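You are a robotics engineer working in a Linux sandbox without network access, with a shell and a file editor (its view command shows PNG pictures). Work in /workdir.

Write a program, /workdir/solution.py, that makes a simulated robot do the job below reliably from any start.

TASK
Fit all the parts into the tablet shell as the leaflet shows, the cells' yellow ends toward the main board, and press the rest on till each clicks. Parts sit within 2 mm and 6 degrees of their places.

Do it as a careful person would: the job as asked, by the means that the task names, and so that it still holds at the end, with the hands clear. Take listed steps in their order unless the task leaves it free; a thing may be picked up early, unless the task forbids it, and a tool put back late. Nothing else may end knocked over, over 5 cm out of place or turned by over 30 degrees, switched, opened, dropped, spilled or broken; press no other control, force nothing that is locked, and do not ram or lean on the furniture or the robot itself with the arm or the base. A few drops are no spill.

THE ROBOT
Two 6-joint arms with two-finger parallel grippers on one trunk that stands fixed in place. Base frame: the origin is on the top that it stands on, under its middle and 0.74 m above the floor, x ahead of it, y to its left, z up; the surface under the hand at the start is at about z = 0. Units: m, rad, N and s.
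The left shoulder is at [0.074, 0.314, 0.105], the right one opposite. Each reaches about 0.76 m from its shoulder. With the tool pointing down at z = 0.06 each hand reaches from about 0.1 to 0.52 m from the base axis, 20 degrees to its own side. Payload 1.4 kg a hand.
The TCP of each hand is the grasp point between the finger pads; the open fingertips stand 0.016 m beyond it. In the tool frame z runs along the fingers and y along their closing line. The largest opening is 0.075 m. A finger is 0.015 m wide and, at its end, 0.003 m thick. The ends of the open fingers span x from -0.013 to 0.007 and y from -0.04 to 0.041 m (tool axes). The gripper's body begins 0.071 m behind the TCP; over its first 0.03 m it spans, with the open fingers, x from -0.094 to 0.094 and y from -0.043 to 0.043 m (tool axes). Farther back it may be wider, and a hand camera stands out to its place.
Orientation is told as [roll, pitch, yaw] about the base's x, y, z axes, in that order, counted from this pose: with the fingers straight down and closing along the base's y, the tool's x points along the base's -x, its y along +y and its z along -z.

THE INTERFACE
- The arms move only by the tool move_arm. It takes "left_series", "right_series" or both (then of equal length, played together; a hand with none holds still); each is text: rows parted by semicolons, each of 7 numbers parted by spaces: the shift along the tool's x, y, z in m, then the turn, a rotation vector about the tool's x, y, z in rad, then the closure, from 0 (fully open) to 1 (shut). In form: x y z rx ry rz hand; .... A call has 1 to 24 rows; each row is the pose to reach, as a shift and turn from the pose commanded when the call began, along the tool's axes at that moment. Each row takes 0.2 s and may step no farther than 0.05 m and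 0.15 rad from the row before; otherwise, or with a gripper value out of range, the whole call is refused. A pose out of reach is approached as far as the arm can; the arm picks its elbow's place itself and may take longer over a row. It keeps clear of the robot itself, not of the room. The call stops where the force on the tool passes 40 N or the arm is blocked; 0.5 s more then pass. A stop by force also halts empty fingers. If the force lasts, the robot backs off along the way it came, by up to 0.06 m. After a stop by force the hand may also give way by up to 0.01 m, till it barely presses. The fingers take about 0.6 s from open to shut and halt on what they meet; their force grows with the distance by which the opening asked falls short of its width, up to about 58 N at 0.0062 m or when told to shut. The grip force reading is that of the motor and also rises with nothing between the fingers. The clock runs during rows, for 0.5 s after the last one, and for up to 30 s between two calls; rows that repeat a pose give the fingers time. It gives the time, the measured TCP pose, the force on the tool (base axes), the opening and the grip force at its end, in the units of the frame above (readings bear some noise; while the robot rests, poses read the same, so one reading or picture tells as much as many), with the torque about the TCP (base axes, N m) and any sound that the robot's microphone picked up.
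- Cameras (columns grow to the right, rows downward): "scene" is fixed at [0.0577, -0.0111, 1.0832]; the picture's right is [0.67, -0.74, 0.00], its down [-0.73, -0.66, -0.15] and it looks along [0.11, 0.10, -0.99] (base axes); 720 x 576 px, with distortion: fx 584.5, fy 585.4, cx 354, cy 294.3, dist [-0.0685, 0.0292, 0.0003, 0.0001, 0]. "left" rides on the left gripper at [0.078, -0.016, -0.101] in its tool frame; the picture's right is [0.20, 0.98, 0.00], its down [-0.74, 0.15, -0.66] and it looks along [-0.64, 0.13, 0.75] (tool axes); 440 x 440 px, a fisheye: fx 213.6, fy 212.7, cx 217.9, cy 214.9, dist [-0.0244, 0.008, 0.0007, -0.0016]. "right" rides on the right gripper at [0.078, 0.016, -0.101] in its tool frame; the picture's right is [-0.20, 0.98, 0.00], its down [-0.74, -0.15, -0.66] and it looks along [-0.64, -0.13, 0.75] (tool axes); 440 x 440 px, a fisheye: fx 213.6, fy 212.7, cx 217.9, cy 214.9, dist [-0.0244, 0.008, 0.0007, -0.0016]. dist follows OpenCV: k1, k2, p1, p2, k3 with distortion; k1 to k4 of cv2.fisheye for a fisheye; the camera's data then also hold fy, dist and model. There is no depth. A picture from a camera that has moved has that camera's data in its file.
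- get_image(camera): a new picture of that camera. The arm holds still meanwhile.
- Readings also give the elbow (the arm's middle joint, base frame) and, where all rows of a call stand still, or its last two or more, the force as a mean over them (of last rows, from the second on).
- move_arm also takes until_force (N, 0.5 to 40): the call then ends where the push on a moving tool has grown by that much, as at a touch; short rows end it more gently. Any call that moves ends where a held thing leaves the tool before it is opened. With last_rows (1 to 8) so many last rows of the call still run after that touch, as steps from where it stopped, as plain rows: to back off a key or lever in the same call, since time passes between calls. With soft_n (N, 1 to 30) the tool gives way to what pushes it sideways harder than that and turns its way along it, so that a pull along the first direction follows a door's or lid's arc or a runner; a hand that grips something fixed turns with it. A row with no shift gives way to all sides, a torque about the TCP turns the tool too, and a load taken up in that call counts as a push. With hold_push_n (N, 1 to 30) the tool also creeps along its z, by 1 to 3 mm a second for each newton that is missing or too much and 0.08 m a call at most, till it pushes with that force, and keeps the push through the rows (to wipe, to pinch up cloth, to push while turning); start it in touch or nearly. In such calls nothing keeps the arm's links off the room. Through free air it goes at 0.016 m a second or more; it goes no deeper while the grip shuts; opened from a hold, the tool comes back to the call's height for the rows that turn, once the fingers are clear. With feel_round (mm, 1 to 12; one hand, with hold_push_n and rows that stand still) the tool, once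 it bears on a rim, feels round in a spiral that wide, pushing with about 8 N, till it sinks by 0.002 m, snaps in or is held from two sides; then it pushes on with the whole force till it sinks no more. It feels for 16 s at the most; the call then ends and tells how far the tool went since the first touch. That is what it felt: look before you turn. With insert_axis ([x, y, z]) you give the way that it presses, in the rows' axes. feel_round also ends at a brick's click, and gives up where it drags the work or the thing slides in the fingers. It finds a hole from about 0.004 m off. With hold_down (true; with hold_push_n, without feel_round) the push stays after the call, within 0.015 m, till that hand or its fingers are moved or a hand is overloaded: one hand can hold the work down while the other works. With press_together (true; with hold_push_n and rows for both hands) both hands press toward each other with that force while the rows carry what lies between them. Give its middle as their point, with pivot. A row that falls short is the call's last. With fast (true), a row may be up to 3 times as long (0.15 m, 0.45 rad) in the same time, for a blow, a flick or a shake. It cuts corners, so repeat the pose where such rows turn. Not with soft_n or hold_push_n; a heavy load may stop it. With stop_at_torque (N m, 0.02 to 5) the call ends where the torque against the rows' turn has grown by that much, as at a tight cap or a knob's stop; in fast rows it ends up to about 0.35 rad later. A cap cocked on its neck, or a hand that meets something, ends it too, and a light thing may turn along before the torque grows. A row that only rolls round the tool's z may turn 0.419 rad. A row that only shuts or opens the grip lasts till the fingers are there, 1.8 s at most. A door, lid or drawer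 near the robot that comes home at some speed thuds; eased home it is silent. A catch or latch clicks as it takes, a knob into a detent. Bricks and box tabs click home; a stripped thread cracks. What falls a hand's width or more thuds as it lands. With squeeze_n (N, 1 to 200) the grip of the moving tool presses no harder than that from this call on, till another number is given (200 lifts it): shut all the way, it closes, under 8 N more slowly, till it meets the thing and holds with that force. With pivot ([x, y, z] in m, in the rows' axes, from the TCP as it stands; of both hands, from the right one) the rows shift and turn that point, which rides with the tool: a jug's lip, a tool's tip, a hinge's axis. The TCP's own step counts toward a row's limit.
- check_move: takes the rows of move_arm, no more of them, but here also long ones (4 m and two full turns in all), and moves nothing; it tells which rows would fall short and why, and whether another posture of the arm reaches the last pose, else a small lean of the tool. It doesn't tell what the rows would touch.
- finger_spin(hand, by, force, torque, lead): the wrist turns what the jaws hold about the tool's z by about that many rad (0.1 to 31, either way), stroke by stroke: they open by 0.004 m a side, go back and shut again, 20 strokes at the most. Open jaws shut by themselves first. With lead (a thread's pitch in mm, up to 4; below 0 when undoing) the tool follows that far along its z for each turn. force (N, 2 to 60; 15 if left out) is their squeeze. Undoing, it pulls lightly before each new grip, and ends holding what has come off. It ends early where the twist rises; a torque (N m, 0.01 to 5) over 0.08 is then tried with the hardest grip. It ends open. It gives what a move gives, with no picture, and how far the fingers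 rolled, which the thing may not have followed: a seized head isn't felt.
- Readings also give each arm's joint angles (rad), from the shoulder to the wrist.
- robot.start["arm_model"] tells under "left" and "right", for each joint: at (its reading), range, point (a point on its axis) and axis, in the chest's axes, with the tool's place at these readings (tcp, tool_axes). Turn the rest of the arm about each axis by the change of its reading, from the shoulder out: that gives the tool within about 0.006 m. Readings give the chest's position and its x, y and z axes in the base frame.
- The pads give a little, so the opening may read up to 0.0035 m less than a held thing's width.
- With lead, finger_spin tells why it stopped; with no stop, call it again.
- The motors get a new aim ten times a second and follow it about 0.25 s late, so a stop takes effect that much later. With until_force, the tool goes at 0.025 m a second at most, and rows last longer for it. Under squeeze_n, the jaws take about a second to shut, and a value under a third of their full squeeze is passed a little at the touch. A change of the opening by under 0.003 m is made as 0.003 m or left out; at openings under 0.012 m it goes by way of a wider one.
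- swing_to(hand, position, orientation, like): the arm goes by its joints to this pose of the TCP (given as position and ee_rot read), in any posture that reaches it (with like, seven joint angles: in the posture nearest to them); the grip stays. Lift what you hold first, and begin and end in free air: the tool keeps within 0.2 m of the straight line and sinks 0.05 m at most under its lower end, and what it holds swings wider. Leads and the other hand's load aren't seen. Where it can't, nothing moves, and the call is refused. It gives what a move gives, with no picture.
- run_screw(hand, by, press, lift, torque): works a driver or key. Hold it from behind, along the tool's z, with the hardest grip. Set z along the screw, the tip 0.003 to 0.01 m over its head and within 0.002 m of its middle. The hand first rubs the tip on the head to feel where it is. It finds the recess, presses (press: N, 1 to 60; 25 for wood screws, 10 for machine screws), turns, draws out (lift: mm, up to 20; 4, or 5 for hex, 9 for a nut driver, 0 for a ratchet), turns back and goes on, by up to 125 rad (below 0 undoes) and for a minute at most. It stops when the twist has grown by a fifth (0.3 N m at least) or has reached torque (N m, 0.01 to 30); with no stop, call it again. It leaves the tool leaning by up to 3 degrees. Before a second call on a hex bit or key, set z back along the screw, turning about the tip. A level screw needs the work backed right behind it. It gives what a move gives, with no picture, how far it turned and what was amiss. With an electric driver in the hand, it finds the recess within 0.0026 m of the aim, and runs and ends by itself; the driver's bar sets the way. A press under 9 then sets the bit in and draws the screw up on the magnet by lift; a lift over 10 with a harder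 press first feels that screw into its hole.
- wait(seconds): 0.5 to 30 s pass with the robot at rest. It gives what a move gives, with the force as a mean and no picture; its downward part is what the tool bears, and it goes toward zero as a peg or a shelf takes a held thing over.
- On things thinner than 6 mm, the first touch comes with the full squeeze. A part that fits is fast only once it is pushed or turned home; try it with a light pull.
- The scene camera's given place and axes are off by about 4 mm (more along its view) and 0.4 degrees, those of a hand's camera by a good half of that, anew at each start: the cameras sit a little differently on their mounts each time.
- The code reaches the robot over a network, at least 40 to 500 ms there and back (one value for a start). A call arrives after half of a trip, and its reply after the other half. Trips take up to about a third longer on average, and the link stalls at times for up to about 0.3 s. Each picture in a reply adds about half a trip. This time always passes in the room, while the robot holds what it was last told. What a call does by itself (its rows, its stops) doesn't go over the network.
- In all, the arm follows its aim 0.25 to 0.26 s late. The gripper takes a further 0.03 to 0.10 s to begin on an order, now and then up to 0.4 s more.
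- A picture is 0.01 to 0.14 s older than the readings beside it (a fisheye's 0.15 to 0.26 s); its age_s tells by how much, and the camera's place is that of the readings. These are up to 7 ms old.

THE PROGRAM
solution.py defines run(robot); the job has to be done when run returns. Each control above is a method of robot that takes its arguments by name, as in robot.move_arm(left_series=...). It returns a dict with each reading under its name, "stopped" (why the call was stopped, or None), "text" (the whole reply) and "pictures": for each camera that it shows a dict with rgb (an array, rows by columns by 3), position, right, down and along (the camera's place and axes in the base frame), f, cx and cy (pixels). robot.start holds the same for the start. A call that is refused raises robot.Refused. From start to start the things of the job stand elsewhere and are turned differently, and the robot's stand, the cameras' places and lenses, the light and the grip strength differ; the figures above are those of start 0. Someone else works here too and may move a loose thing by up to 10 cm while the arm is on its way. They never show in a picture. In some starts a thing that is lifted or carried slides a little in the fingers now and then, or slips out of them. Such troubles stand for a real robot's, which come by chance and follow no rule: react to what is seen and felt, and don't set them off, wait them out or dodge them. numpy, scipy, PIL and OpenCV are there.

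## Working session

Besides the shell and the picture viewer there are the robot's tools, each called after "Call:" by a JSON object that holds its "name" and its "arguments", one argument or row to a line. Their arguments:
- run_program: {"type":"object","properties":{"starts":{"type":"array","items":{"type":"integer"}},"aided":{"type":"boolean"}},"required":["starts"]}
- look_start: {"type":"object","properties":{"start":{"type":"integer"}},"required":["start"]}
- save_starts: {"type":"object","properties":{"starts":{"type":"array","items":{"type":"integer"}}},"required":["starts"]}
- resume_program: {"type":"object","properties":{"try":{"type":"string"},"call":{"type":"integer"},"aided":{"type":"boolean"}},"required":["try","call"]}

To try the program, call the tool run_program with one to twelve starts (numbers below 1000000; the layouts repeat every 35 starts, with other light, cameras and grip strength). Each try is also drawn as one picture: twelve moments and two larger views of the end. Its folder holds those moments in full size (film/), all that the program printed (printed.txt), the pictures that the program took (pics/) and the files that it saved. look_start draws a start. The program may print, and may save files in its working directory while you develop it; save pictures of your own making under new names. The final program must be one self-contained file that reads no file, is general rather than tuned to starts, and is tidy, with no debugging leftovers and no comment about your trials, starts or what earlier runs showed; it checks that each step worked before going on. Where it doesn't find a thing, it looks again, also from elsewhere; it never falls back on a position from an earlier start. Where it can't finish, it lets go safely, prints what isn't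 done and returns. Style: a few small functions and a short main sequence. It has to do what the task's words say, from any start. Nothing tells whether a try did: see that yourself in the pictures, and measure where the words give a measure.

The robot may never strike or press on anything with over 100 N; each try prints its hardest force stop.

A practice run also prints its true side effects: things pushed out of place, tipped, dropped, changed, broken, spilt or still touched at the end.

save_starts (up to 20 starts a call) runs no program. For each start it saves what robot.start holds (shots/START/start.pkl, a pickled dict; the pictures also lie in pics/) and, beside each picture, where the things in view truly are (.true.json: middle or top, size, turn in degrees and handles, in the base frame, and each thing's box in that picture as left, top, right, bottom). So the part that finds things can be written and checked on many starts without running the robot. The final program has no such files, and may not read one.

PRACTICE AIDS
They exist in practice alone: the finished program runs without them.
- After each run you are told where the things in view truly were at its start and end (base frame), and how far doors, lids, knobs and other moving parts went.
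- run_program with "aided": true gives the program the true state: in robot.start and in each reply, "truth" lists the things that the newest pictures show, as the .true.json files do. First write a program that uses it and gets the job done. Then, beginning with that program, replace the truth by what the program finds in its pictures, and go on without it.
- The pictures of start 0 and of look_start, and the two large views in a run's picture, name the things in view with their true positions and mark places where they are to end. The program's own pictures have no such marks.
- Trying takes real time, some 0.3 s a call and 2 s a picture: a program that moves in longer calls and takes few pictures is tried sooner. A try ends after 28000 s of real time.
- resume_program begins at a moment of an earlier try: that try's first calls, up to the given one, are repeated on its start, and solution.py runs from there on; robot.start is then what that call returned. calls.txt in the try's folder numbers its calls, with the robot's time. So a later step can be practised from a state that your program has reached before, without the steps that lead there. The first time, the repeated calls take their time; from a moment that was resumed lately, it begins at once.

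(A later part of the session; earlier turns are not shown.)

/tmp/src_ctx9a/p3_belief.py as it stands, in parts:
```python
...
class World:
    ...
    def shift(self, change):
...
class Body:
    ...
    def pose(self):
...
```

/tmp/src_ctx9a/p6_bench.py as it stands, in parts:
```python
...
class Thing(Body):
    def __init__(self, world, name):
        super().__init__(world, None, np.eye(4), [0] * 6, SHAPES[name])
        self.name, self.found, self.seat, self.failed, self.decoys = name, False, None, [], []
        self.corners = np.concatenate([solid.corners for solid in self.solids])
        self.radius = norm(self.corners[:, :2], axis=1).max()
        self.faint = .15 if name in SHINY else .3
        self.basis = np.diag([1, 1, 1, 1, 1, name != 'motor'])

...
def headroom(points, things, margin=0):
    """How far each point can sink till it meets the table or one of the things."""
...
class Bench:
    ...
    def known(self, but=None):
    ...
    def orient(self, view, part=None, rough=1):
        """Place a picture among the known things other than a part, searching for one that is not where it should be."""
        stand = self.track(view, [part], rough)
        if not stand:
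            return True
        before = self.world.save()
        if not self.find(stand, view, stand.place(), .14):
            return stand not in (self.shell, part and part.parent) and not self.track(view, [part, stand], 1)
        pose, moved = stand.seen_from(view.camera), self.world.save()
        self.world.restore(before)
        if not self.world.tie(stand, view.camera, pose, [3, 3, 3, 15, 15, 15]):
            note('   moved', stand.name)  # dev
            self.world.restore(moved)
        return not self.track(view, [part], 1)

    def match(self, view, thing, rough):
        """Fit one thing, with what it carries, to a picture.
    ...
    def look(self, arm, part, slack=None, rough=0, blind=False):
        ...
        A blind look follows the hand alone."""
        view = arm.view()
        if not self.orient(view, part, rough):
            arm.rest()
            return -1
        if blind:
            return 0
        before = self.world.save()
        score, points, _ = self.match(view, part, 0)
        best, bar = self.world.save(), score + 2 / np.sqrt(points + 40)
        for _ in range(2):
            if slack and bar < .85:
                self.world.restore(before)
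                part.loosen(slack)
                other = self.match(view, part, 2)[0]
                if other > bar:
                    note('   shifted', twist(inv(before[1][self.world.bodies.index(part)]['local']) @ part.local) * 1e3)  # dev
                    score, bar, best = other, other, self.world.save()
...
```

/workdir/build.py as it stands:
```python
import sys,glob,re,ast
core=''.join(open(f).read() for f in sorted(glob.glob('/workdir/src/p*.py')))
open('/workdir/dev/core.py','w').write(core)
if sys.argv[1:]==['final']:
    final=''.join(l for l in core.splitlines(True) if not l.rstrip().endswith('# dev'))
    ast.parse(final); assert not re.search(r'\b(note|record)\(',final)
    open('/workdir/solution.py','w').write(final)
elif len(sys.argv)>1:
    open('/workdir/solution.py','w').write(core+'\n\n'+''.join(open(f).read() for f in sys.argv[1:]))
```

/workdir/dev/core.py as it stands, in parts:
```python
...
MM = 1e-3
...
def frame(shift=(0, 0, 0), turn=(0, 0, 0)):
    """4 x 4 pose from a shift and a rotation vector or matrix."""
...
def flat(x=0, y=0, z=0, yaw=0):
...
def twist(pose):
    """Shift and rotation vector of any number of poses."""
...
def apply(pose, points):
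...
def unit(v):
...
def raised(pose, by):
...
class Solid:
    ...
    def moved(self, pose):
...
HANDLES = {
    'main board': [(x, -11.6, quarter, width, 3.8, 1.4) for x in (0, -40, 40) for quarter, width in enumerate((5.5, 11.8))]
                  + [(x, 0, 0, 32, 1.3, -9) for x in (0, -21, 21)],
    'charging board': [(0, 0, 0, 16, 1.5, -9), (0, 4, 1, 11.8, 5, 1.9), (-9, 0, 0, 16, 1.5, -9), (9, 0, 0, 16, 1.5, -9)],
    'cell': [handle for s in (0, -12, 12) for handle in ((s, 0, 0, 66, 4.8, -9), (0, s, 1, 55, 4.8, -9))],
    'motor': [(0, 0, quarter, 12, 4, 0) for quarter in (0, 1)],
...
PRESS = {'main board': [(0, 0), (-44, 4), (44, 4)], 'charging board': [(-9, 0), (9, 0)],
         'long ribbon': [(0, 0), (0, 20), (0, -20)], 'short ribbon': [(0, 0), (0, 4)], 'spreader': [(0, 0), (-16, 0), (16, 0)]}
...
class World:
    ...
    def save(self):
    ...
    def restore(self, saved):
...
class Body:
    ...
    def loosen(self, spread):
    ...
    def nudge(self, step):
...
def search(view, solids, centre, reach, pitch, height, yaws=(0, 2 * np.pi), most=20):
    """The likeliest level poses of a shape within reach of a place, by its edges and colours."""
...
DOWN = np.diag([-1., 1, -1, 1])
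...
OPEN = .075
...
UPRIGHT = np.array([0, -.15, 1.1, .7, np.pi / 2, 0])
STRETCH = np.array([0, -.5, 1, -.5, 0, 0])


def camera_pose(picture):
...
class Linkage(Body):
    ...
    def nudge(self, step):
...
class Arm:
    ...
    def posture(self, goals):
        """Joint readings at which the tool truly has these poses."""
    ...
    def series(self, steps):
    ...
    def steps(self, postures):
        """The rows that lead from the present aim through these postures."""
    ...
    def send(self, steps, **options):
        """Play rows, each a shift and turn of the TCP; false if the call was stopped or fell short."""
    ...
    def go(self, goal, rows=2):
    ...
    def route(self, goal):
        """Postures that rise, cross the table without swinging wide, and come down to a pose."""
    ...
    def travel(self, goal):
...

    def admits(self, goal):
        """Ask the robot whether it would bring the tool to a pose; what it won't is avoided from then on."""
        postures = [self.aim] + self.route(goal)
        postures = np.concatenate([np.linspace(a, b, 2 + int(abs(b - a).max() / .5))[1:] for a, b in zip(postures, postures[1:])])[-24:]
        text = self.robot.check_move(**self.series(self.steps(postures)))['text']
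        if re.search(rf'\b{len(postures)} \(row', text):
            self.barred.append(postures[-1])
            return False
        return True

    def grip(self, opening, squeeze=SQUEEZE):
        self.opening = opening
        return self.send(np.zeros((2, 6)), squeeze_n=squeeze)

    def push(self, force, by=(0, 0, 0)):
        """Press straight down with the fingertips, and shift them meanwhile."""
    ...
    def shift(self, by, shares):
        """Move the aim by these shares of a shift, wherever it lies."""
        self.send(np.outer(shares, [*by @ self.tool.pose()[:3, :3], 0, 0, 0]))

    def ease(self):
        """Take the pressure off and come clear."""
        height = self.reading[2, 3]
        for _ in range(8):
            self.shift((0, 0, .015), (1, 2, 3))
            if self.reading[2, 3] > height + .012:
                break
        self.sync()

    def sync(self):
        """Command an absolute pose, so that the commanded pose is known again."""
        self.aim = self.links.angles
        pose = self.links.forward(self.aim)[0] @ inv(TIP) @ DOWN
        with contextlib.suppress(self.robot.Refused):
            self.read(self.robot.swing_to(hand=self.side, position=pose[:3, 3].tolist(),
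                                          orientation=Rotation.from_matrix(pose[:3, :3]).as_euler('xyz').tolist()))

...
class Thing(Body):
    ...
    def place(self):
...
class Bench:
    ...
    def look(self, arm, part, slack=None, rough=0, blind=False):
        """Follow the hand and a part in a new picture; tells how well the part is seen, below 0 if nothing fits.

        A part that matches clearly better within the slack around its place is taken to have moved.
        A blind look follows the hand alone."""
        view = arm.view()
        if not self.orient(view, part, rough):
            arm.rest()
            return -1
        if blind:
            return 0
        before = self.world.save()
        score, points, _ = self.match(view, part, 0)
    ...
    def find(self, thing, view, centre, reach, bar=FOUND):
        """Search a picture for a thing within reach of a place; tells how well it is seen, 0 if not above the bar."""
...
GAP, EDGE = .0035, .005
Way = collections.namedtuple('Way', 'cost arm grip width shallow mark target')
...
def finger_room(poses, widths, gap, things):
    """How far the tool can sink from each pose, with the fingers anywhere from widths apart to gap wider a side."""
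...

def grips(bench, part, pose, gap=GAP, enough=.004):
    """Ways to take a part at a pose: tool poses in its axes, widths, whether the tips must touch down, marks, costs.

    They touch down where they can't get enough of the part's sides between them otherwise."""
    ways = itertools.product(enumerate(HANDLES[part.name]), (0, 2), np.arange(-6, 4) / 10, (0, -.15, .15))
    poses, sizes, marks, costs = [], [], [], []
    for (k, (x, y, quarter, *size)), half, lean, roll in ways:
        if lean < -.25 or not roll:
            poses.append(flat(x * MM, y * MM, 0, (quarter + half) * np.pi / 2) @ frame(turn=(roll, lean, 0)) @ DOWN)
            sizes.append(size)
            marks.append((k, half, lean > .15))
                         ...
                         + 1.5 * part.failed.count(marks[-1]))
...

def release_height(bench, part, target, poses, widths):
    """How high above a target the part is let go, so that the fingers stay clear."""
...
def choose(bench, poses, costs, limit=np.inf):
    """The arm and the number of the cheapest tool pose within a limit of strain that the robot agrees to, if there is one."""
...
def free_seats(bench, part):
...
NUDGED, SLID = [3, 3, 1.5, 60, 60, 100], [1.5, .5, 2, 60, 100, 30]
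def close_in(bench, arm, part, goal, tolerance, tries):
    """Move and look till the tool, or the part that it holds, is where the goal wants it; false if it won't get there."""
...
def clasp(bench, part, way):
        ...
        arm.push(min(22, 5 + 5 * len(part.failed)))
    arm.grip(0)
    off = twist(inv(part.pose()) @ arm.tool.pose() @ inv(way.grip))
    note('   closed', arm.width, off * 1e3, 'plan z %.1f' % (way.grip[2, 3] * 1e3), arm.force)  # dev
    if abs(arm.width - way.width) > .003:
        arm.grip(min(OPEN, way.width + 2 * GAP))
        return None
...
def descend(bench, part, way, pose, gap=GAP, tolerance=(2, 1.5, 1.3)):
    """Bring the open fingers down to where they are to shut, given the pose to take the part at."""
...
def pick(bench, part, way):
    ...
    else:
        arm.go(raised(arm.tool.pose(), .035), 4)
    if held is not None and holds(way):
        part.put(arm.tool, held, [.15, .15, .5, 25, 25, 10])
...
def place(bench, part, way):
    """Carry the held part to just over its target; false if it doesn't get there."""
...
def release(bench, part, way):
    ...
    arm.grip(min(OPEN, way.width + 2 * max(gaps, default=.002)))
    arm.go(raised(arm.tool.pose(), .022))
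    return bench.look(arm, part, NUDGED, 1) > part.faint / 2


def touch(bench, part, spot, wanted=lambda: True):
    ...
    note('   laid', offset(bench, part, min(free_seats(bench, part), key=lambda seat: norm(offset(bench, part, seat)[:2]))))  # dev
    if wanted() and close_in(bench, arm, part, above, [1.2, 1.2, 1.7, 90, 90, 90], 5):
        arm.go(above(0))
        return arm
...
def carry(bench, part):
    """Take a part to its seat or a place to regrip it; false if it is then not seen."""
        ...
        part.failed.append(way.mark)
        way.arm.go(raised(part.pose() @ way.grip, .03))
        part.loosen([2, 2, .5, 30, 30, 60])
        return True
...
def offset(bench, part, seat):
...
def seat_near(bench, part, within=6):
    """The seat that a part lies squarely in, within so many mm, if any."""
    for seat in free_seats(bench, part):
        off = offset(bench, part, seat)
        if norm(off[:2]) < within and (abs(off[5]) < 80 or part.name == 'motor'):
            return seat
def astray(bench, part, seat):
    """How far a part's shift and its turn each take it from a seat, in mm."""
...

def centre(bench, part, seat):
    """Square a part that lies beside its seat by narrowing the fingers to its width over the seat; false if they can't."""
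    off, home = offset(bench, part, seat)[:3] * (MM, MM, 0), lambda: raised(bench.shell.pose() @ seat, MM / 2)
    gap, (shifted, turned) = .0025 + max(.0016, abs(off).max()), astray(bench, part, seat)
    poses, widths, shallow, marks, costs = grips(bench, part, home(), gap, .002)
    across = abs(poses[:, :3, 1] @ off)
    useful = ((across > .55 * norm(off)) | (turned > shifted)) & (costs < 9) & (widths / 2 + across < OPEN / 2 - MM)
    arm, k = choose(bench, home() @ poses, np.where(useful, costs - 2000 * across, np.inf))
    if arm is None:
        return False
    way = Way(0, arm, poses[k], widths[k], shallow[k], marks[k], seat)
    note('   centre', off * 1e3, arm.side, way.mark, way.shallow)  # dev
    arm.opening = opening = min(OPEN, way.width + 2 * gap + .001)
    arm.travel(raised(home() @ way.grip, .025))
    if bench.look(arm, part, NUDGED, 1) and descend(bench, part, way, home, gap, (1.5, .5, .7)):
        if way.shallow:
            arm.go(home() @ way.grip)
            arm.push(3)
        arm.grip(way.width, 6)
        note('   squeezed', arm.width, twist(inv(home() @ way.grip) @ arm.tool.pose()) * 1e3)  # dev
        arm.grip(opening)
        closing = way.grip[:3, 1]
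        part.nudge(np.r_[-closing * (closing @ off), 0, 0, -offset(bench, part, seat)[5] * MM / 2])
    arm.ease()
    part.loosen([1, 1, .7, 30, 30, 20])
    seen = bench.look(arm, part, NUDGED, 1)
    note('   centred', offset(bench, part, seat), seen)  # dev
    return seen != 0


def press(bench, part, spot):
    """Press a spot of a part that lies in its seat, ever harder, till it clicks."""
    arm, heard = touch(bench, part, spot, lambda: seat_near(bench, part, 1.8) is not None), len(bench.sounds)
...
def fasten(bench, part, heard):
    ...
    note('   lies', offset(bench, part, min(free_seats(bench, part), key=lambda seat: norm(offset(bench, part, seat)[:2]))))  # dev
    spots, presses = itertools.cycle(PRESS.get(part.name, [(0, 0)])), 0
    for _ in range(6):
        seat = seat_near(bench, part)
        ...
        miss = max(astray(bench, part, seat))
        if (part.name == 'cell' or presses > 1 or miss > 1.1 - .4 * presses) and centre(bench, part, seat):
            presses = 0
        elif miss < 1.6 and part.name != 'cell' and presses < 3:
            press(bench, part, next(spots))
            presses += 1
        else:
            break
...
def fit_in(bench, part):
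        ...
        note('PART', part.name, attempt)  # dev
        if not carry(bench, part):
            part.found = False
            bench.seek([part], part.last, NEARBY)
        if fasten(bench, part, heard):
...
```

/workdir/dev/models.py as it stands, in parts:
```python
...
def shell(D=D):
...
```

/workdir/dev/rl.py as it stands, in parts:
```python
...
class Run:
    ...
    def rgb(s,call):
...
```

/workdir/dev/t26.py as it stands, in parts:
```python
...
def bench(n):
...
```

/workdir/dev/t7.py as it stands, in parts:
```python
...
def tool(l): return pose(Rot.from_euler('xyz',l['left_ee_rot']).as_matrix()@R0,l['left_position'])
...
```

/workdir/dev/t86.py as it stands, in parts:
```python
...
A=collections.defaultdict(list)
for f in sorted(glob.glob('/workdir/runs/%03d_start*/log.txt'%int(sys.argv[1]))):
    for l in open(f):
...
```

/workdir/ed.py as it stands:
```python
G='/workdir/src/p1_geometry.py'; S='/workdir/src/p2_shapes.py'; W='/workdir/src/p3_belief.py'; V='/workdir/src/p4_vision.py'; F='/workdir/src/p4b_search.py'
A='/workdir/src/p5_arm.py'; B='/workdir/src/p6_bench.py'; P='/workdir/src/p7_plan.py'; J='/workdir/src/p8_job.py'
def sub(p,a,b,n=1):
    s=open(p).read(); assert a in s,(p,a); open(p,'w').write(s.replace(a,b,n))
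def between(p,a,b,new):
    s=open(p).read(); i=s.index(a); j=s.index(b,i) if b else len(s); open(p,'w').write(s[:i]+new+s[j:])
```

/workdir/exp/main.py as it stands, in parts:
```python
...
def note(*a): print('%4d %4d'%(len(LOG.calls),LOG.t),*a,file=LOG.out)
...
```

```bash
cd /workdir/dev && cat rl.py | head -40; rm -f ../v/a.png; python3 - <<'EOF'
from rl import *
import cv2
R=Run(30,'294')
ims=[cv2.resize(R.rgb(c)[130:330,100:300],None,fx=2.4,fy=2.4,interpolation=cv2.INTER_CUBIC) for c in (549,669,673)]
from PIL import Image
Image.fromarray(np.hstack(ims)).save('/workdir/v/a.png')
EOF
```

```text
from dv import *
import core,glob,json
core.note=print; core.record=lambda *a:0
class Run:
    def __init__(s,run,start):
        s.dir=glob.glob(f'/workdir/runs/{run:03d}_start{start}')[0]; s.calls,s.fits=pickle.load(open(s.dir+'/log.pkl','rb'))
        s.by={}
        for f in s.fits: s.by[f[1].get('call',0)]=f
    def rgb(s,call):
        if not hasattr(s,'files'): s.files=dict(zip([i+1 for i,c in enumerate(s.calls) if c[0]=='get_image'],sorted(glob.glob(s.dir+'/pics/*.png'),key=lambda f:int(f.split('/')[-1].split('_')[0]))[3:]))
        return cv2.imread(s.files[call])[...,::-1].copy()
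    def truth(s,call): return s.calls[call-1][2].get('truth')
    def case(s,call,shapes=None,f=None):
        """world with camera fixed and each body free at its logged pose"""
        what,pic,gain,cam,name,a,bodies=f or s.by[call]; w=World(); C=Camera(w,None,cam,[0]*6); C.gain=gain; B=[]; k=-1
        for n,slot,pose,parent,local in bodies:
            b=Body(w,None,pose,[0]*6,finger_shape(k) if n=='finger' else (shapes or SHAPES)[n]); b.name=b.kind=n; b.was=parent; b.id=slot; B.append(b)
            if n=='finger': k=1
        return w,View({**pic,'rgb':s.rgb(call)},C),B,name
def wire(v,B,wanted,k=4,pad=14,bright=1,draw=True,size=None):
    sk=Sketch(v,B); sk.trace(wanted); sk.compare(2,.25); sk.pull(np.zeros(len(sk.points)),.5)
    uv=v.project(np.concatenate([apply(inv(v.camera.pose())@b.pose(),np.concatenate([s.corners for s in b.solids])) for b in wanted]))
    lo=np.maximum(0,uv.min(0)-pad).astype(int); hi=np.minimum(np.array(v.free.shape[::-1]),uv.max(0)+pad).astype(int)
    if size: k=max(1,int(size/max(hi-lo)))
    return overlay(sk if draw else None,k,(*lo,*hi),v,bright)
```

View /workdir/v/a.png

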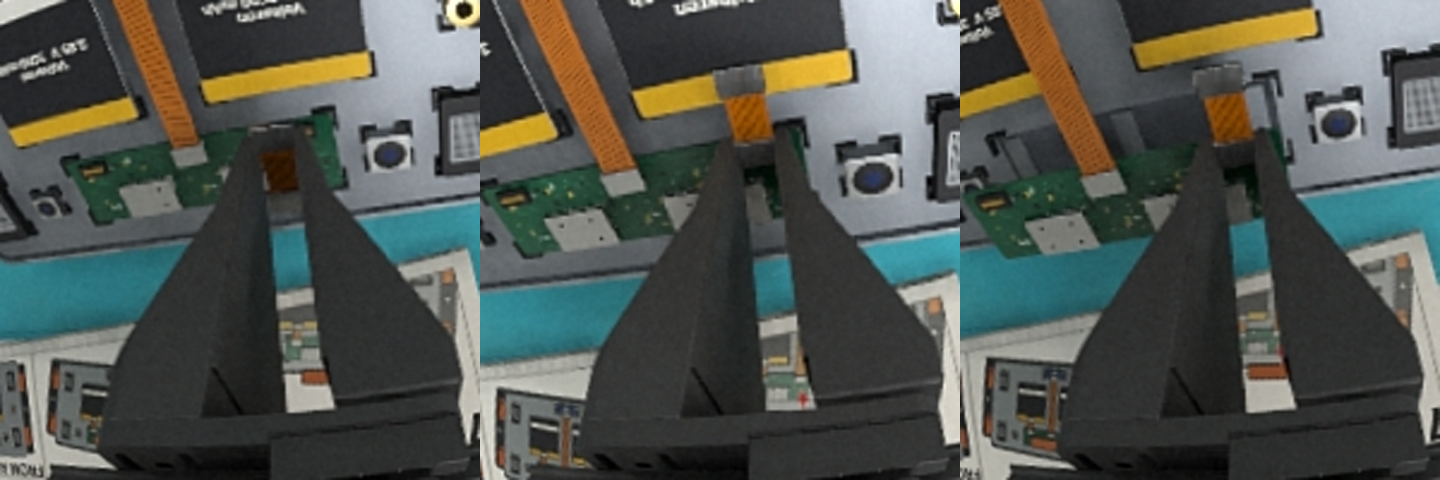

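```bash
cd /workdir; cat > dev/t92.py <<'EOF'
# t92.py RUNS: drops that landed far from the estimate, with in-hand scores
import sys,glob,re,numpy as np
def vec(l): return np.array([float(x) for x in l[l.index('[')+1:l.index(']')].split()])
n=0
for run in sys.argv[1:]:
  for f in sorted(glob.glob('/workdir/runs/%03d_start*/log.txt'%int(run))):
    drop=None
    for l in open(f):
        w=l.split()
        if len(w)<3 or not w[0].isdigit(): continue
        if w[2]=='PART': name=' '.join(w[3:-1]); drop=None; sc=[]
        elif w[2]=='plan': mark=re.search(r'lean (\S+) \((\d+), (\d)',l).groups(); tgt=vec(l[l.rindex('['):])
        elif w[2]=='in': hand=vec(l); sc=[w[-1]]; rel=float(w[-2])
        elif w[2]=='miss' and drop is None: sc.append(w[-1])
        elif w[2]=='drop' and '[' in l: drop=vec(l); c=w[0]; n+=1
        elif w[2]=='lies' and drop is not None:
            v=vec(l)
            if tgt[2]>0 and (np.linalg.norm(v[:2])>1.3 or abs(v[5])>60 and name!='motor'): print(run,f.split('start')[1][:3],c,name,mark,'hand',hand.round(1).tolist(),'rel %.1f'%(rel*1e3),sc[:4],'lies',v.round(1)[[0,1,2,5]].tolist())
            drop=None
print(n)
EOF
python3 dev/t92.py 29 30
```

```text
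29 274 716 long ribbon ('0.10', '4', '0') hand [0.4, 0.8, 4.3, -76.1, 45.5, -1.4] rel 3.3 ['0.54', '0.56', '0.62', '0.60'] lies [-0.0, 0.1, 1.4, 95.7]
29 285 274 large camera ('0.00', '1', '0') hand [-0.0, -0.3, 1.2, 3.8, 10.8, -2.0] rel 3.8 ['0.43', '0.00', '0.00'] lies [0.5, -1.9, -0.5, 18.2]
29 288 411 speaker ('0.00', '1', '0') hand [0.2, 0.2, -1.5, 13.1, 12.1, 4.0] rel 3.3 ['0.88', '0.73', '0.81', '0.79'] lies [-0.2, -1.3, 0.8, -4.7]
29 290 507 speaker ('0.00', '1', '0') hand [-0.2, 0.4, 1.6, -2.9, -3.6, -5.3] rel 3.3 ['0.74', '0.71', '0.55', '0.69'] lies [-2.0, -0.3, 1.2, 5.0]
29 290 832 short ribbon ('-0.30', '0', '0') hand [0.1, -0.6, -1.6, -4.3, -4.1, 1.7] rel 3.3 ['0.65', '0.67', '0.51', '0.56'] lies [-6.7, 2.3, 0.7, -16.9]
29 292 707 spreader ('-0.20', '0', '2') hand [-1.2, -0.1, 3.0, -5.5, -7.6, -0.8] rel 9.5 ['0.72', '0.69', '0.66', '0.69'] lies [-1.5, 0.1, 1.8, -2.7]
29 293 552 long ribbon ('0.00', '3', '0') hand [-0.6, -2.2, 4.0, 117.0, -20.8, 28.1] rel 3.3 ['0.27', '0.30', '0.31', '0.28'] lies [-1.0, -5.1, 0.0, 4.0]
30 285 383 speaker ('-0.20', '0', '2') hand [4.4, 0.4, -3.0, 14.0, -21.3, -12.9] rel 3.3 ['0.83', '0.62', '0.63', '0.67'] lies [1.9, 0.3, -0.3, -1.5]
30 294 559 short ribbon ('0.00', '0', '0') hand [-0.1, 0.5, 0.8, 13.1, 0.4, 3.7] rel 5.8 ['0.05', '0.02', '0.02', '0.05'] lies [0.4, 4.4, 2.2, -31.5]
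30 294 745 short ribbon ('0.00', '0', '0') hand [0.0, 0.3, 1.8, 26.9, -3.1, -2.1] rel 5.2 ['0.06', '0.04', '0.06', '0.07'] lies [-0.1, 2.0, 2.5, -21.3]
30 297 665 spreader ('0.00', '1', '0') hand [2.8, -0.3, -1.1, 0.0, -35.8, 7.9] rel 3.3 ['0.70', '0.59', '0.56', '0.78'] lies [-1.7, 0.2, 0.5, 1.1]
30 298 604 short ribbon ('0.00', '0', '0') hand [0.1, -0.2, 0.2, 10.2, -0.5, 0.8] rel 3.4 ['0.27', '0.17', '0.20', '0.31'] lies [0.5, 0.6, 2.0, 371.2]
206
```

```bash
cd /workdir && sed -n '/^def fit/,$p' src/p4_vision.py; grep -n "def likeness" -A32 src/p4_vision.py
```

```text
def fit(world, view, bodies, wanted, rough=1, stages=STAGES):
    """Update the belief so that the wanted bodies' edges match the picture; the other bodies only hide them."""
    state = np.zeros(len(world.cov))
    for stage in [None] * rough + stages:
        sketch = Sketch(view, bodies)
        if not (wanted and sketch.trace(wanted)):
            world.shift(-state)
            return None
        if stage is None:
            new = rough_fit(world, sketch, state)
        else:
            sketch.compare(*stage[:2])
            motions, slopes = sketch.motions(world), sketch.slopes(sketch.across)
            gain, now, shift = world.cov @ motions.T, motions @ state, np.zeros(len(slopes))
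            prior = motions @ gain
            for sigma in stage[2]:
                slope, weight = sketch.pull(shift, sigma)
                info = TRUST * (slopes.T * weight) @ slopes
                solve = inv(np.eye(len(prior)) + info @ prior)
                answer = solve @ (TRUST * slopes.T @ (slope + weight * shift) + info @ now)
                shift = slopes @ (prior @ answer - now)
            new = gain @ answer
        world.shift(new - state)
        state = new
    world.cov -= gain @ solve @ info @ gain.T
    world.cov = (world.cov + world.cov.T) / 2
    sketch.shift = shift
    return sketch
204:    def likeness(self, body):
205-        """How much of the body's visible surface, and of its worst large patch, has its colours; and how much is visible."""
206-        view, b = self.view, self.bodies.index(body)
207-        corners, ticks = np.concatenate([solid.corners for solid in body.solids]), np.linspace(.05, .95, 20)
208-        grid = corners.min(0) + np.ptp(corners, axis=0) * [(x, y, .8) for x in ticks for y in ticks]
209-        rays = unit(apply(self.poses[b], grid))[:, None] + CROSS / view.focal
210-        face = self.cast(rays, 3)[0]
211-        middle, inside = face[:, 2], view.sample(view.free, rays, cv2.INTER_NEAREST).all(1)
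212-        shown = (self.body_of[face] == b).all(1) & inside
213-        if shown.sum() < 20:
214-            return 0, 0
215-        seen, face = view.sample(view.ycc, rays)[shown, 2], face[shown]
216-        paint, blend = self.paints[face].mean(1), self.paints[face].std(1)
217-        light = np.clip(seen[:, :1] / paint[:, :1], .4, 1.5)
218-        hue = norm(seen[:, 1:] - light * paint[:, 1:3], axis=1) - norm(blend[:, 1:3], axis=1)
219-        alike = hue < 10 + .4 * light[:, 0] * norm(paint[:, 1:3], axis=1)
220-        alike &= abs(seen[:, 0] - paint[:, 0]) < 10 + 1.8 * paint[:, 3] + .3 * paint[:, 0] + blend[:, 0]
221-        alike |= seen[:, 0] > GLARE
222-        count = np.bincount(face[:, 2])
223-        worst = min((np.bincount(face[:, 2], alike) / np.maximum(count, 1))[count >= 16], default=1)
224-        colour = ((seen * paint[:, :3])[:, 1:].sum(1).mean() + 25) / ((light * paint[:, 1:3] ** 2).sum(1).mean() + 25)
225-        return alike.mean() * min(1, .2 + 2 * worst) * np.clip(2 * colour, 0, 1), (self.body_of[middle] == b).mean() * inside.mean()
226-
227-
228-def rough_fit(world, sketch, state, tries=1200):
229-    """Draw poses from their uncertainty and close in on those whose edges run along the picture's."""
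230-    view, motions, sight = sketch.view, sketch.motions(world), unit(sketch.points)
231-    along, pixels = np.cross(sight, sketch.across), view.project(sight)
232-    value, vector = np.linalg.eigh(motions @ world.cov @ motions.T)
233-    vector, size = vector[:, value > 1e-10], np.sqrt(value[value > 1e-10])
234-    steps = [view.project(sight + way / view.focal) - pixels for way in (sketch.across, along)]
235-    flow = sum(step[:, :, None] * (sketch.slopes(way) @ (vector * size))[:, None]
236-               for step, way in zip(steps, (sketch.across, along))).reshape(2 * len(sight), -1)
```

```bash
cd /workdir && cp -r src /tmp/src_ctx10a && cat > /tmp/e.py <<'EOF'
from ed import *
between(A,'    def admits(self, goal):','    def grip(self','''    def admits(self, goal):
        """Ask the robot whether it would bring the tool to a pose and a little around it; what it won't is avoided from then on."""
        postures = [self.aim] + self.route(goal)
        postures = np.concatenate([np.linspace(a, b, 2 + int(abs(b - a).max() / .5))[1:] for a, b in zip(postures, postures[1:])])[-19:]
        around = self.posture(np.array([flat(*shift) @ goal for shift in LEEWAY]))
        text = self.robot.check_move(**self.series(self.steps([*postures, *around])))['text']
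        if any(int(row) >= len(postures) for row in re.findall(r'(\\d+) \\(row', text)):
            self.barred.append(postures[-1])
            return False
        return True

''')
sub(A,'''STRETCH = np.array([0, -.5, 1, -.5, 0, 0])
''','''STRETCH = np.array([0, -.5, 1, -.5, 0, 0])
LEEWAY = (.006, 0, 0), (0, .006, 0), (-.006, 0, 0), (0, -.006, 0), (0, 0, .025)
''')
sub(A,'''        self.send(np.outer(shares, [*by @ self.tool.pose()[:3, :3], 0, 0, 0]))
''','''        return self.send(np.outer(shares, [*by @ self.tool.pose()[:3, :3], 0, 0, 0]))
''')
between(A,'    def ease(self):','    def sync(self','''    def ease(self):
        """Take the pressure off and come clear, away from the arm's base if the way up is blocked."""
        height, aside = self.reading[2, 3], np.zeros(2)
        for _ in range(8):
            if not self.shift((*aside, .015), (1, 2, 3)):
                aside += .002 * unit(self.reading[:2, 3] - self.links.base[:2])
            if self.reading[2, 3] > height + .012:
                break
        self.sync()

    def rise(self, height, rows=2):
        if not self.go(raised(self.tool.pose(), height), rows):
            self.ease()

''')
sub(J,'''        arm.go(raised(arm.tool.pose(), .035), 4)
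''','''        arm.rise(.035, 4)
''')
sub(J,'''    arm.go(raised(arm.tool.pose(), .022))
''','''    arm.rise(.022)
''')
sub(J,'''        way.arm.go(raised(part.pose() @ way.grip, .03))
''','''        if not way.arm.go(raised(part.pose() @ way.grip, .03)):
            way.arm.ease()
''')
# grips
between(P,'def grips(','def release_height','''def grips(bench, part, pose, gap=GAP, lifting=True):
    """Ways to take a part at a pose: tool poses in its axes, widths, whether the tips must touch down, marks, costs.

    They touch down where they can't get enough of the part's sides between them otherwise,
    but not beside a ledge that they would then grip too. Narrow grips leave the part on the camera's side."""
    ways = itertools.product(enumerate(HANDLES[part.name]), (0, 2), np.arange(-6, 7) / 10, (0, -.15, .15))
    poses, sizes, marks, costs = [], [], [], []
    for (k, (x, y, quarter, *size)), half, lean, roll in ways:
        if lean < -.25 or not roll:
            poses.append(flat(x * MM, y * MM, 0, (quarter + half) * np.pi / 2) @ frame(turn=(roll, lean, 0)) @ DOWN)
            sizes.append(size)
            marks.append((k, half, lean > .15))
            hidden = np.clip(poses[-1][:2, 0] @ (x, y), -11, 11) * (size[0] < 13)
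            costs.append(4 * abs(lean) + 12 * lean ** 2 + 25 * abs(roll) + .06 * np.hypot(x, y) + .01 * size[0] + .1 * hidden
                         + 1.5 * part.failed.count(marks[-1]))
    poses, (widths, top, lowest) = np.array(poses), np.transpose(sizes) * MM
    dip = .0053 * abs(poses[:, 2, 0])
    ground, outer = [np.maximum(lowest + dip, min(0, pose[2, 3]) - finger_room(pose @ poses, *sweep, bench.known(part)))
                     for sweep in ((widths, gap), (widths + 2 * gap, 0))]
    bite = top + dip - ground
    scant = bite < (.004 if lifting else .002)
    ledge = scant & (ground > outer + MM) & lifting
    shallow = scant & ~ledge
    tipping = (lowest > 0) & (headroom(apply(pose, poses[:, :3, 3] + (0, 0, .002)), bench.known(part)) > .005)
    poses[:, 2, 3] = np.where(shallow, ground, np.maximum(top - .0045 + dip / 2, ground + .0007))
    costs = costs + np.maximum(0, .003 - bite) * 700 + 4 * (bite < .0016) + 8 * (bite < .0005) + 3 * tipping + 3 * ledge
    return poses, widths, shallow, marks, costs


''')
sub(J,'grips(bench, part, home(), gap, .002)','grips(bench, part, home(), gap, False)')
# absent flag
sub(B,'''        self.name, self.found, self.seat, self.failed, self.decoys = name, False, None, [], []
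''','''        self.name, self.found, self.absent, self.seat, self.failed, self.decoys = name, False, False, None, [], []
''')
sub(B,'''        before = self.world.save()
        score, points, _ = self.match(view, part, 0)
''','''        part.absent, before = False, self.world.save()
''' + '''        score, points, _ = self.match(view, part, 0)
''')
EOF
python3 /tmp/e.py; sed -n 1,62p src/p3_belief.py; grep -n "def look" -A38 src/p6_bench.py | tail -26
```

```text
# ---------------------------------------------------------------- belief

class World:
    """One Kalman filter over the poses of all bodies, each told relative to its parent."""

    def __init__(self):
        self.bodies, self.cov = [], np.zeros((0, 0))

    def jacobian(self, body, reference=None):
        """How the state moves a body, in its own axes, relative to another."""
        matrix, back = np.zeros((6, len(self.cov))), inv(body.pose())
        for sign, end in ((1, body), (-1, reference)):
            for link in end.chain() if end else []:
                matrix[:, link.slot] += sign * adjoint(back @ link.pose()) @ link.basis
        return matrix

    def shift(self, change):
        for body in self.bodies:
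            if change[body.slot].any():
                body.nudge(change[body.slot])

    def tie(self, body, reference, pose, spread):
        """Take in that a body has this pose relative to another; false if that is not believable."""
        slopes, miss = self.jacobian(body, reference), twist(inv(body.seen_from(reference)) @ pose)
        weight = inv(slopes @ self.cov @ slopes.T + np.diag(np.square(spread)) * MM ** 2)
        if miss @ weight @ miss > 40:
            return False
        gain = self.cov @ slopes.T @ weight
        self.shift(gain @ miss)
        self.cov = self.cov - gain @ slopes @ self.cov
        return True

    def save(self):
        return self.cov.copy(), [dict(vars(body)) for body in self.bodies]

    def restore(self, saved):
        self.cov = saved[0].copy()
        for body, fields in zip(self.bodies, saved[1]):
            vars(body).update(fields)


class Body:
    basis = np.eye(6)

    def __init__(self, world, parent, local, spread, solids=()):
        self.world, self.solids = world, solids
        self.slot = slice(len(world.cov), len(world.cov) + 6)
        world.cov = np.pad(world.cov, (0, 6))
        world.bodies.append(self)
        self.put(parent, local, spread)

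    def put(self, parent, local, spread):
        """Forget what was known; spread is along and about the body's axes (mm, mrad)."""
        self.parent, self.local = parent, local
        self.world.cov[self.slot] = self.world.cov[:, self.slot] = 0
        self.loosen(spread)

    def loosen(self, spread):
        self.world.cov[self.slot, self.slot] += np.diag(np.square(spread)) * MM ** 2

138-        best, bar = self.world.save(), score + 2 / np.sqrt(points + 40)
139-        for _ in range(2):
140-            if slack and bar < .85:
141-                self.world.restore(before)
142-                part.loosen(slack)
143-                other = self.match(view, part, 2)[0]
144-                if other > bar:
145-                    note('   shifted', twist(inv(before[1][self.world.bodies.index(part)]['local']) @ part.local) * 1e3)  # dev
146-                    score, bar, best = other, other, self.world.save()
147-        if slack and score < .8 and part.parent is not arm.tool:
148-            self.world.restore(best)
149-            if self.bareness(view, part) > max(.7, score + .2):
150-                note('   bare', score)  # dev
151-                score, bar, best = 0, 0, before
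152-            self.world.restore(before)
153-            other = score < .7 and self.find(part, view, part.place(), .04, max(FOUND, bar))
154-            if other:
155-                return other
156-        self.world.restore(best)
157-        return score
158-
159-    def lay(self, thing, pose, eye):
160-        """Suppose a thing at a level pose, slid along the line of sight till it rests on what is known."""
161-        thing.found = True
162-        if thing not in self.parts:
163-            thing.put(None, pose, [15, 15, .5, 3, 3, 80])
```

```bash
cd /workdir && cat > /tmp/e.py <<'EOF'
from ed import *
sub(B,'self.name, self.found, self.absent, self.seat, self.failed, self.decoys = name, False, False, None, [], []','self.name, self.found, self.seat, self.failed, self.decoys = name, False, None, [], []')
sub(B,'        part.absent, before = False, self.world.save()\n','        before = self.world.save()\n')
sub(B,'''                score, bar, best = 0, 0, before
''','''                self.world.restore(before)
                part.found = False
                score, bar, best = 0, 0, (before := self.world.save())
''')
sub(B,'''                self.world.restore(before)
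                part.found = False
                score, bar, best = 0, 0, (before := self.world.save())
            self.world.restore(before)
''','''                self.world.restore(before)
                part.found = False
                return self.find(part, view, part.place(), .04)
            self.world.restore(before)
''')
sub(B,'''        A part that matches clearly better within the slack around its place is taken to have moved.
''','''        A part that matches clearly better within the slack around its place is taken to have moved;
        one whose place shows bare is lost.
''')
sub(P,'''            hidden = np.clip(poses[-1][:2, 0] @ (x, y), -11, 11) * (size[0] < 13)
''','''            hidden = poses[-1][:2, 0] @ (x, y) * MM / part.radius * (size[0] < 13)
''')
sub(P,'+ .1 * hidden','+ 1.6 * hidden')
sub(J,'''    if wanted() and close_in(bench, arm, part, above, [1.2, 1.2, 1.7, 90, 90, 90], 5):
''','''    if part.found and wanted() and close_in(bench, arm, part, above, [1.2, 1.2, 1.7, 90, 90, 90], 5):
''')
sub(J,'''    arm.grip(0)
    part.loosen([.5, .5, .2, 5, 5, 15])
''','''    arm.grip(0)
    if arm.width > .004:
        arm.grip(arm.width + .008)
    part.loosen([.5, .5, .2, 5, 5, 15])
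''')
sub(J,'if part.found and wanted() and close_in','if part.found and not arm.opening and wanted() and close_in')
sub(J,'''    for seat in free_seats(bench, part):
        off = offset(bench, part, seat)
''','''    for seat in free_seats(bench, part) if part.found else []:
        off = offset(bench, part, seat)
''')
between(J,'def centre(','def press(','''def centre(bench, part, seat):
    """Square a part that lies beside its seat by narrowing the fingers till one is at the seat's edge; false if they can't."""
    off, home = offset(bench, part, seat)[:3] * (MM, MM, 0), lambda: raised(bench.shell.pose() @ seat, MM / 2)
    gap, (shifted, turned) = .0025 + max(.0016, abs(off).max()), astray(bench, part, seat)
    poses, widths, shallow, marks, costs = grips(bench, part, home(), gap, False)
    across = poses[:, :3, 1] @ off
    useful = ((abs(across) > .55 * norm(off)) | (turned > shifted)) & (costs < 9) & (widths / 2 + abs(across) < OPEN / 2 - .0015)
    arm, k = choose(bench, home() @ poses, np.where(useful, costs - 2000 * abs(across), np.inf))
    if arm is None:
        return False
    side = np.sign(across[k]) * (shifted > turned)
    way = Way(0, arm, poses[k] @ flat(y=-side * MM / 2), widths[k], shallow[k], marks[k], seat)
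    note('   centre', off * 1e3, arm.side, way.mark, way.shallow)  # dev
    arm.opening = opening = min(OPEN, way.width + 2 * gap + .001)
    arm.travel(raised(home() @ way.grip, .025))
    if bench.look(arm, part, NUDGED, 1) and descend(bench, part, way, home, gap, (1.5, .5, .7)):
        if way.shallow:
            arm.go(home() @ way.grip)
            arm.push(3)
        aside = twist(inv(home() @ poses[k]) @ arm.tool.pose())[1]
        arm.grip(way.width + 2 * max(0, -side * aside), 6)
        note('   squeezed', arm.width * 1e3, aside * 1e3, twist(inv(home() @ poses[k]) @ arm.tool.pose()) * 1e3)  # dev
        arm.grip(opening)
        part.nudge(np.r_[-poses[k, :3, 1] * across[k], 0, 0, -offset(bench, part, seat)[5] * MM / 2])
    arm.ease()
    part.loosen([1, 1, .7, 30, 30, 20])
    seen = bench.look(arm, part, NUDGED, 1)
    note('   centred', offset(bench, part, seat), seen)  # dev
    return True


''')
sub(J,'''    seen = bench.look(arm, part, NUDGED, 1)
    note('   centred', offset(bench, part, seat), seen)  # dev
''','''    bench.look(arm, part, NUDGED, 1)
    note('   centred', offset(bench, part, seat))  # dev
''')
sub(J,'''    spots, presses = itertools.cycle(PRESS.get(part.name, [(0, 0)])), 0
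''','''    spots, presses, allowed = itertools.cycle(PRESS.get(part.name, [(0, 0)])), 0, 1.1
''')
sub(J,'''        if (part.name == 'cell' or presses > 1 or miss > 1.1 - .4 * presses) and centre(bench, part, seat):
            presses = 0
        elif miss < 1.6 and part.name != 'cell' and presses < 3:
            press(bench, part, next(spots))
            presses += 1
''','''        if (part.name == 'cell' or miss > allowed) and centre(bench, part, seat):
            presses, allowed = 0, 1.6
        elif miss < 1.6 and part.name != 'cell' and presses < 3:
            press(bench, part, next(spots))
            presses, allowed = presses + 1, 0 if presses else .7
''')
sub(J,'''        if not carry(bench, part):
            part.found = False
''','''        if not (part.found and carry(bench, part) and part.found):
            part.found = False
''')
EOF
python3 /tmp/e.py; python3 build.py exp/main.py; cd dev; python3 t26.py "[6,14,17,5,1,0]"
```

```text
6 3s mabo:R3h0s/0.1 chbo:R3s/0.1 ce:R2 ce:R9/0.3 mo:R3/0.2 laca:R2 smca:R3/0.1 sp:R2 sp:R2 sp:R2 sp:R8/0.4 loca:R2 shca:R2 lori:R4/0.2 shri:R2 shri:R2 sp:R3
14 3s mabo:R3h0s chbo:R3s/0.1 ce:R2 ce:R2 mo:R2 laca:R2 smca:R2 sp:R2 sp:R2 sp:R2 sp:R3/0.1 loca:R2 shca:R2 lori:R2 shri:R2 shri:R2 sp:R3
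17 3s mabo:R2h6 chbo:R3s/0.2 ce:R2 ce:R3/0.1 mo:R2 laca:R2 smca:R2 sp:R2 sp:R2 sp:R2 sp:R3/0.1 loca:R2 shca:R2 lori:R2/0.1 shri:R2 shri:R2 sp:R3
5 3s mabo:R3h0s chbo:R3s ce:R2 ce:R3/0.1 mo:R2 laca:R2 smca:R2 sp:R2 sp:R2 sp:R2 sp:R2 loca:R4/0.2 shca:R2 lori:R9/0.4 shri:R2 shri:R4/0.2 sp:R4/0.1
1 3s mabo:R4h2s chbo:R4 ce:L2 ce:L2 mo:L2 laca:L2 smca:L3/0.2 sp:L2 sp:L2 sp:L2/0.1 sp:L4/0.3 loca:R3 shca:R2 lori:R2 shri:R2 shri:R2 sp:R3
0 6s mabo:R6h4s>L3h1s chbo:R3s ce:L4 ce:L2 mo:L2 laca:L2 smca:L8/0.4>L2 sp:L2 sp:L2 sp:L2 sp:L2 loca:R5/0.3 shca:R4/0.2 lori:R2/0.1 shri:R2/0.1 shri:R5/0.4 sp:R4/0.2
```

```bash
cd /workdir && python3 - <<'EOF'
from ed import *
sub(J,'if not (part.found and carry(bench, part) and part.found):','if not (part.found and carry(bench, part)):')
EOF
python3 build.py exp/main.py
```

```text
(no output)
```

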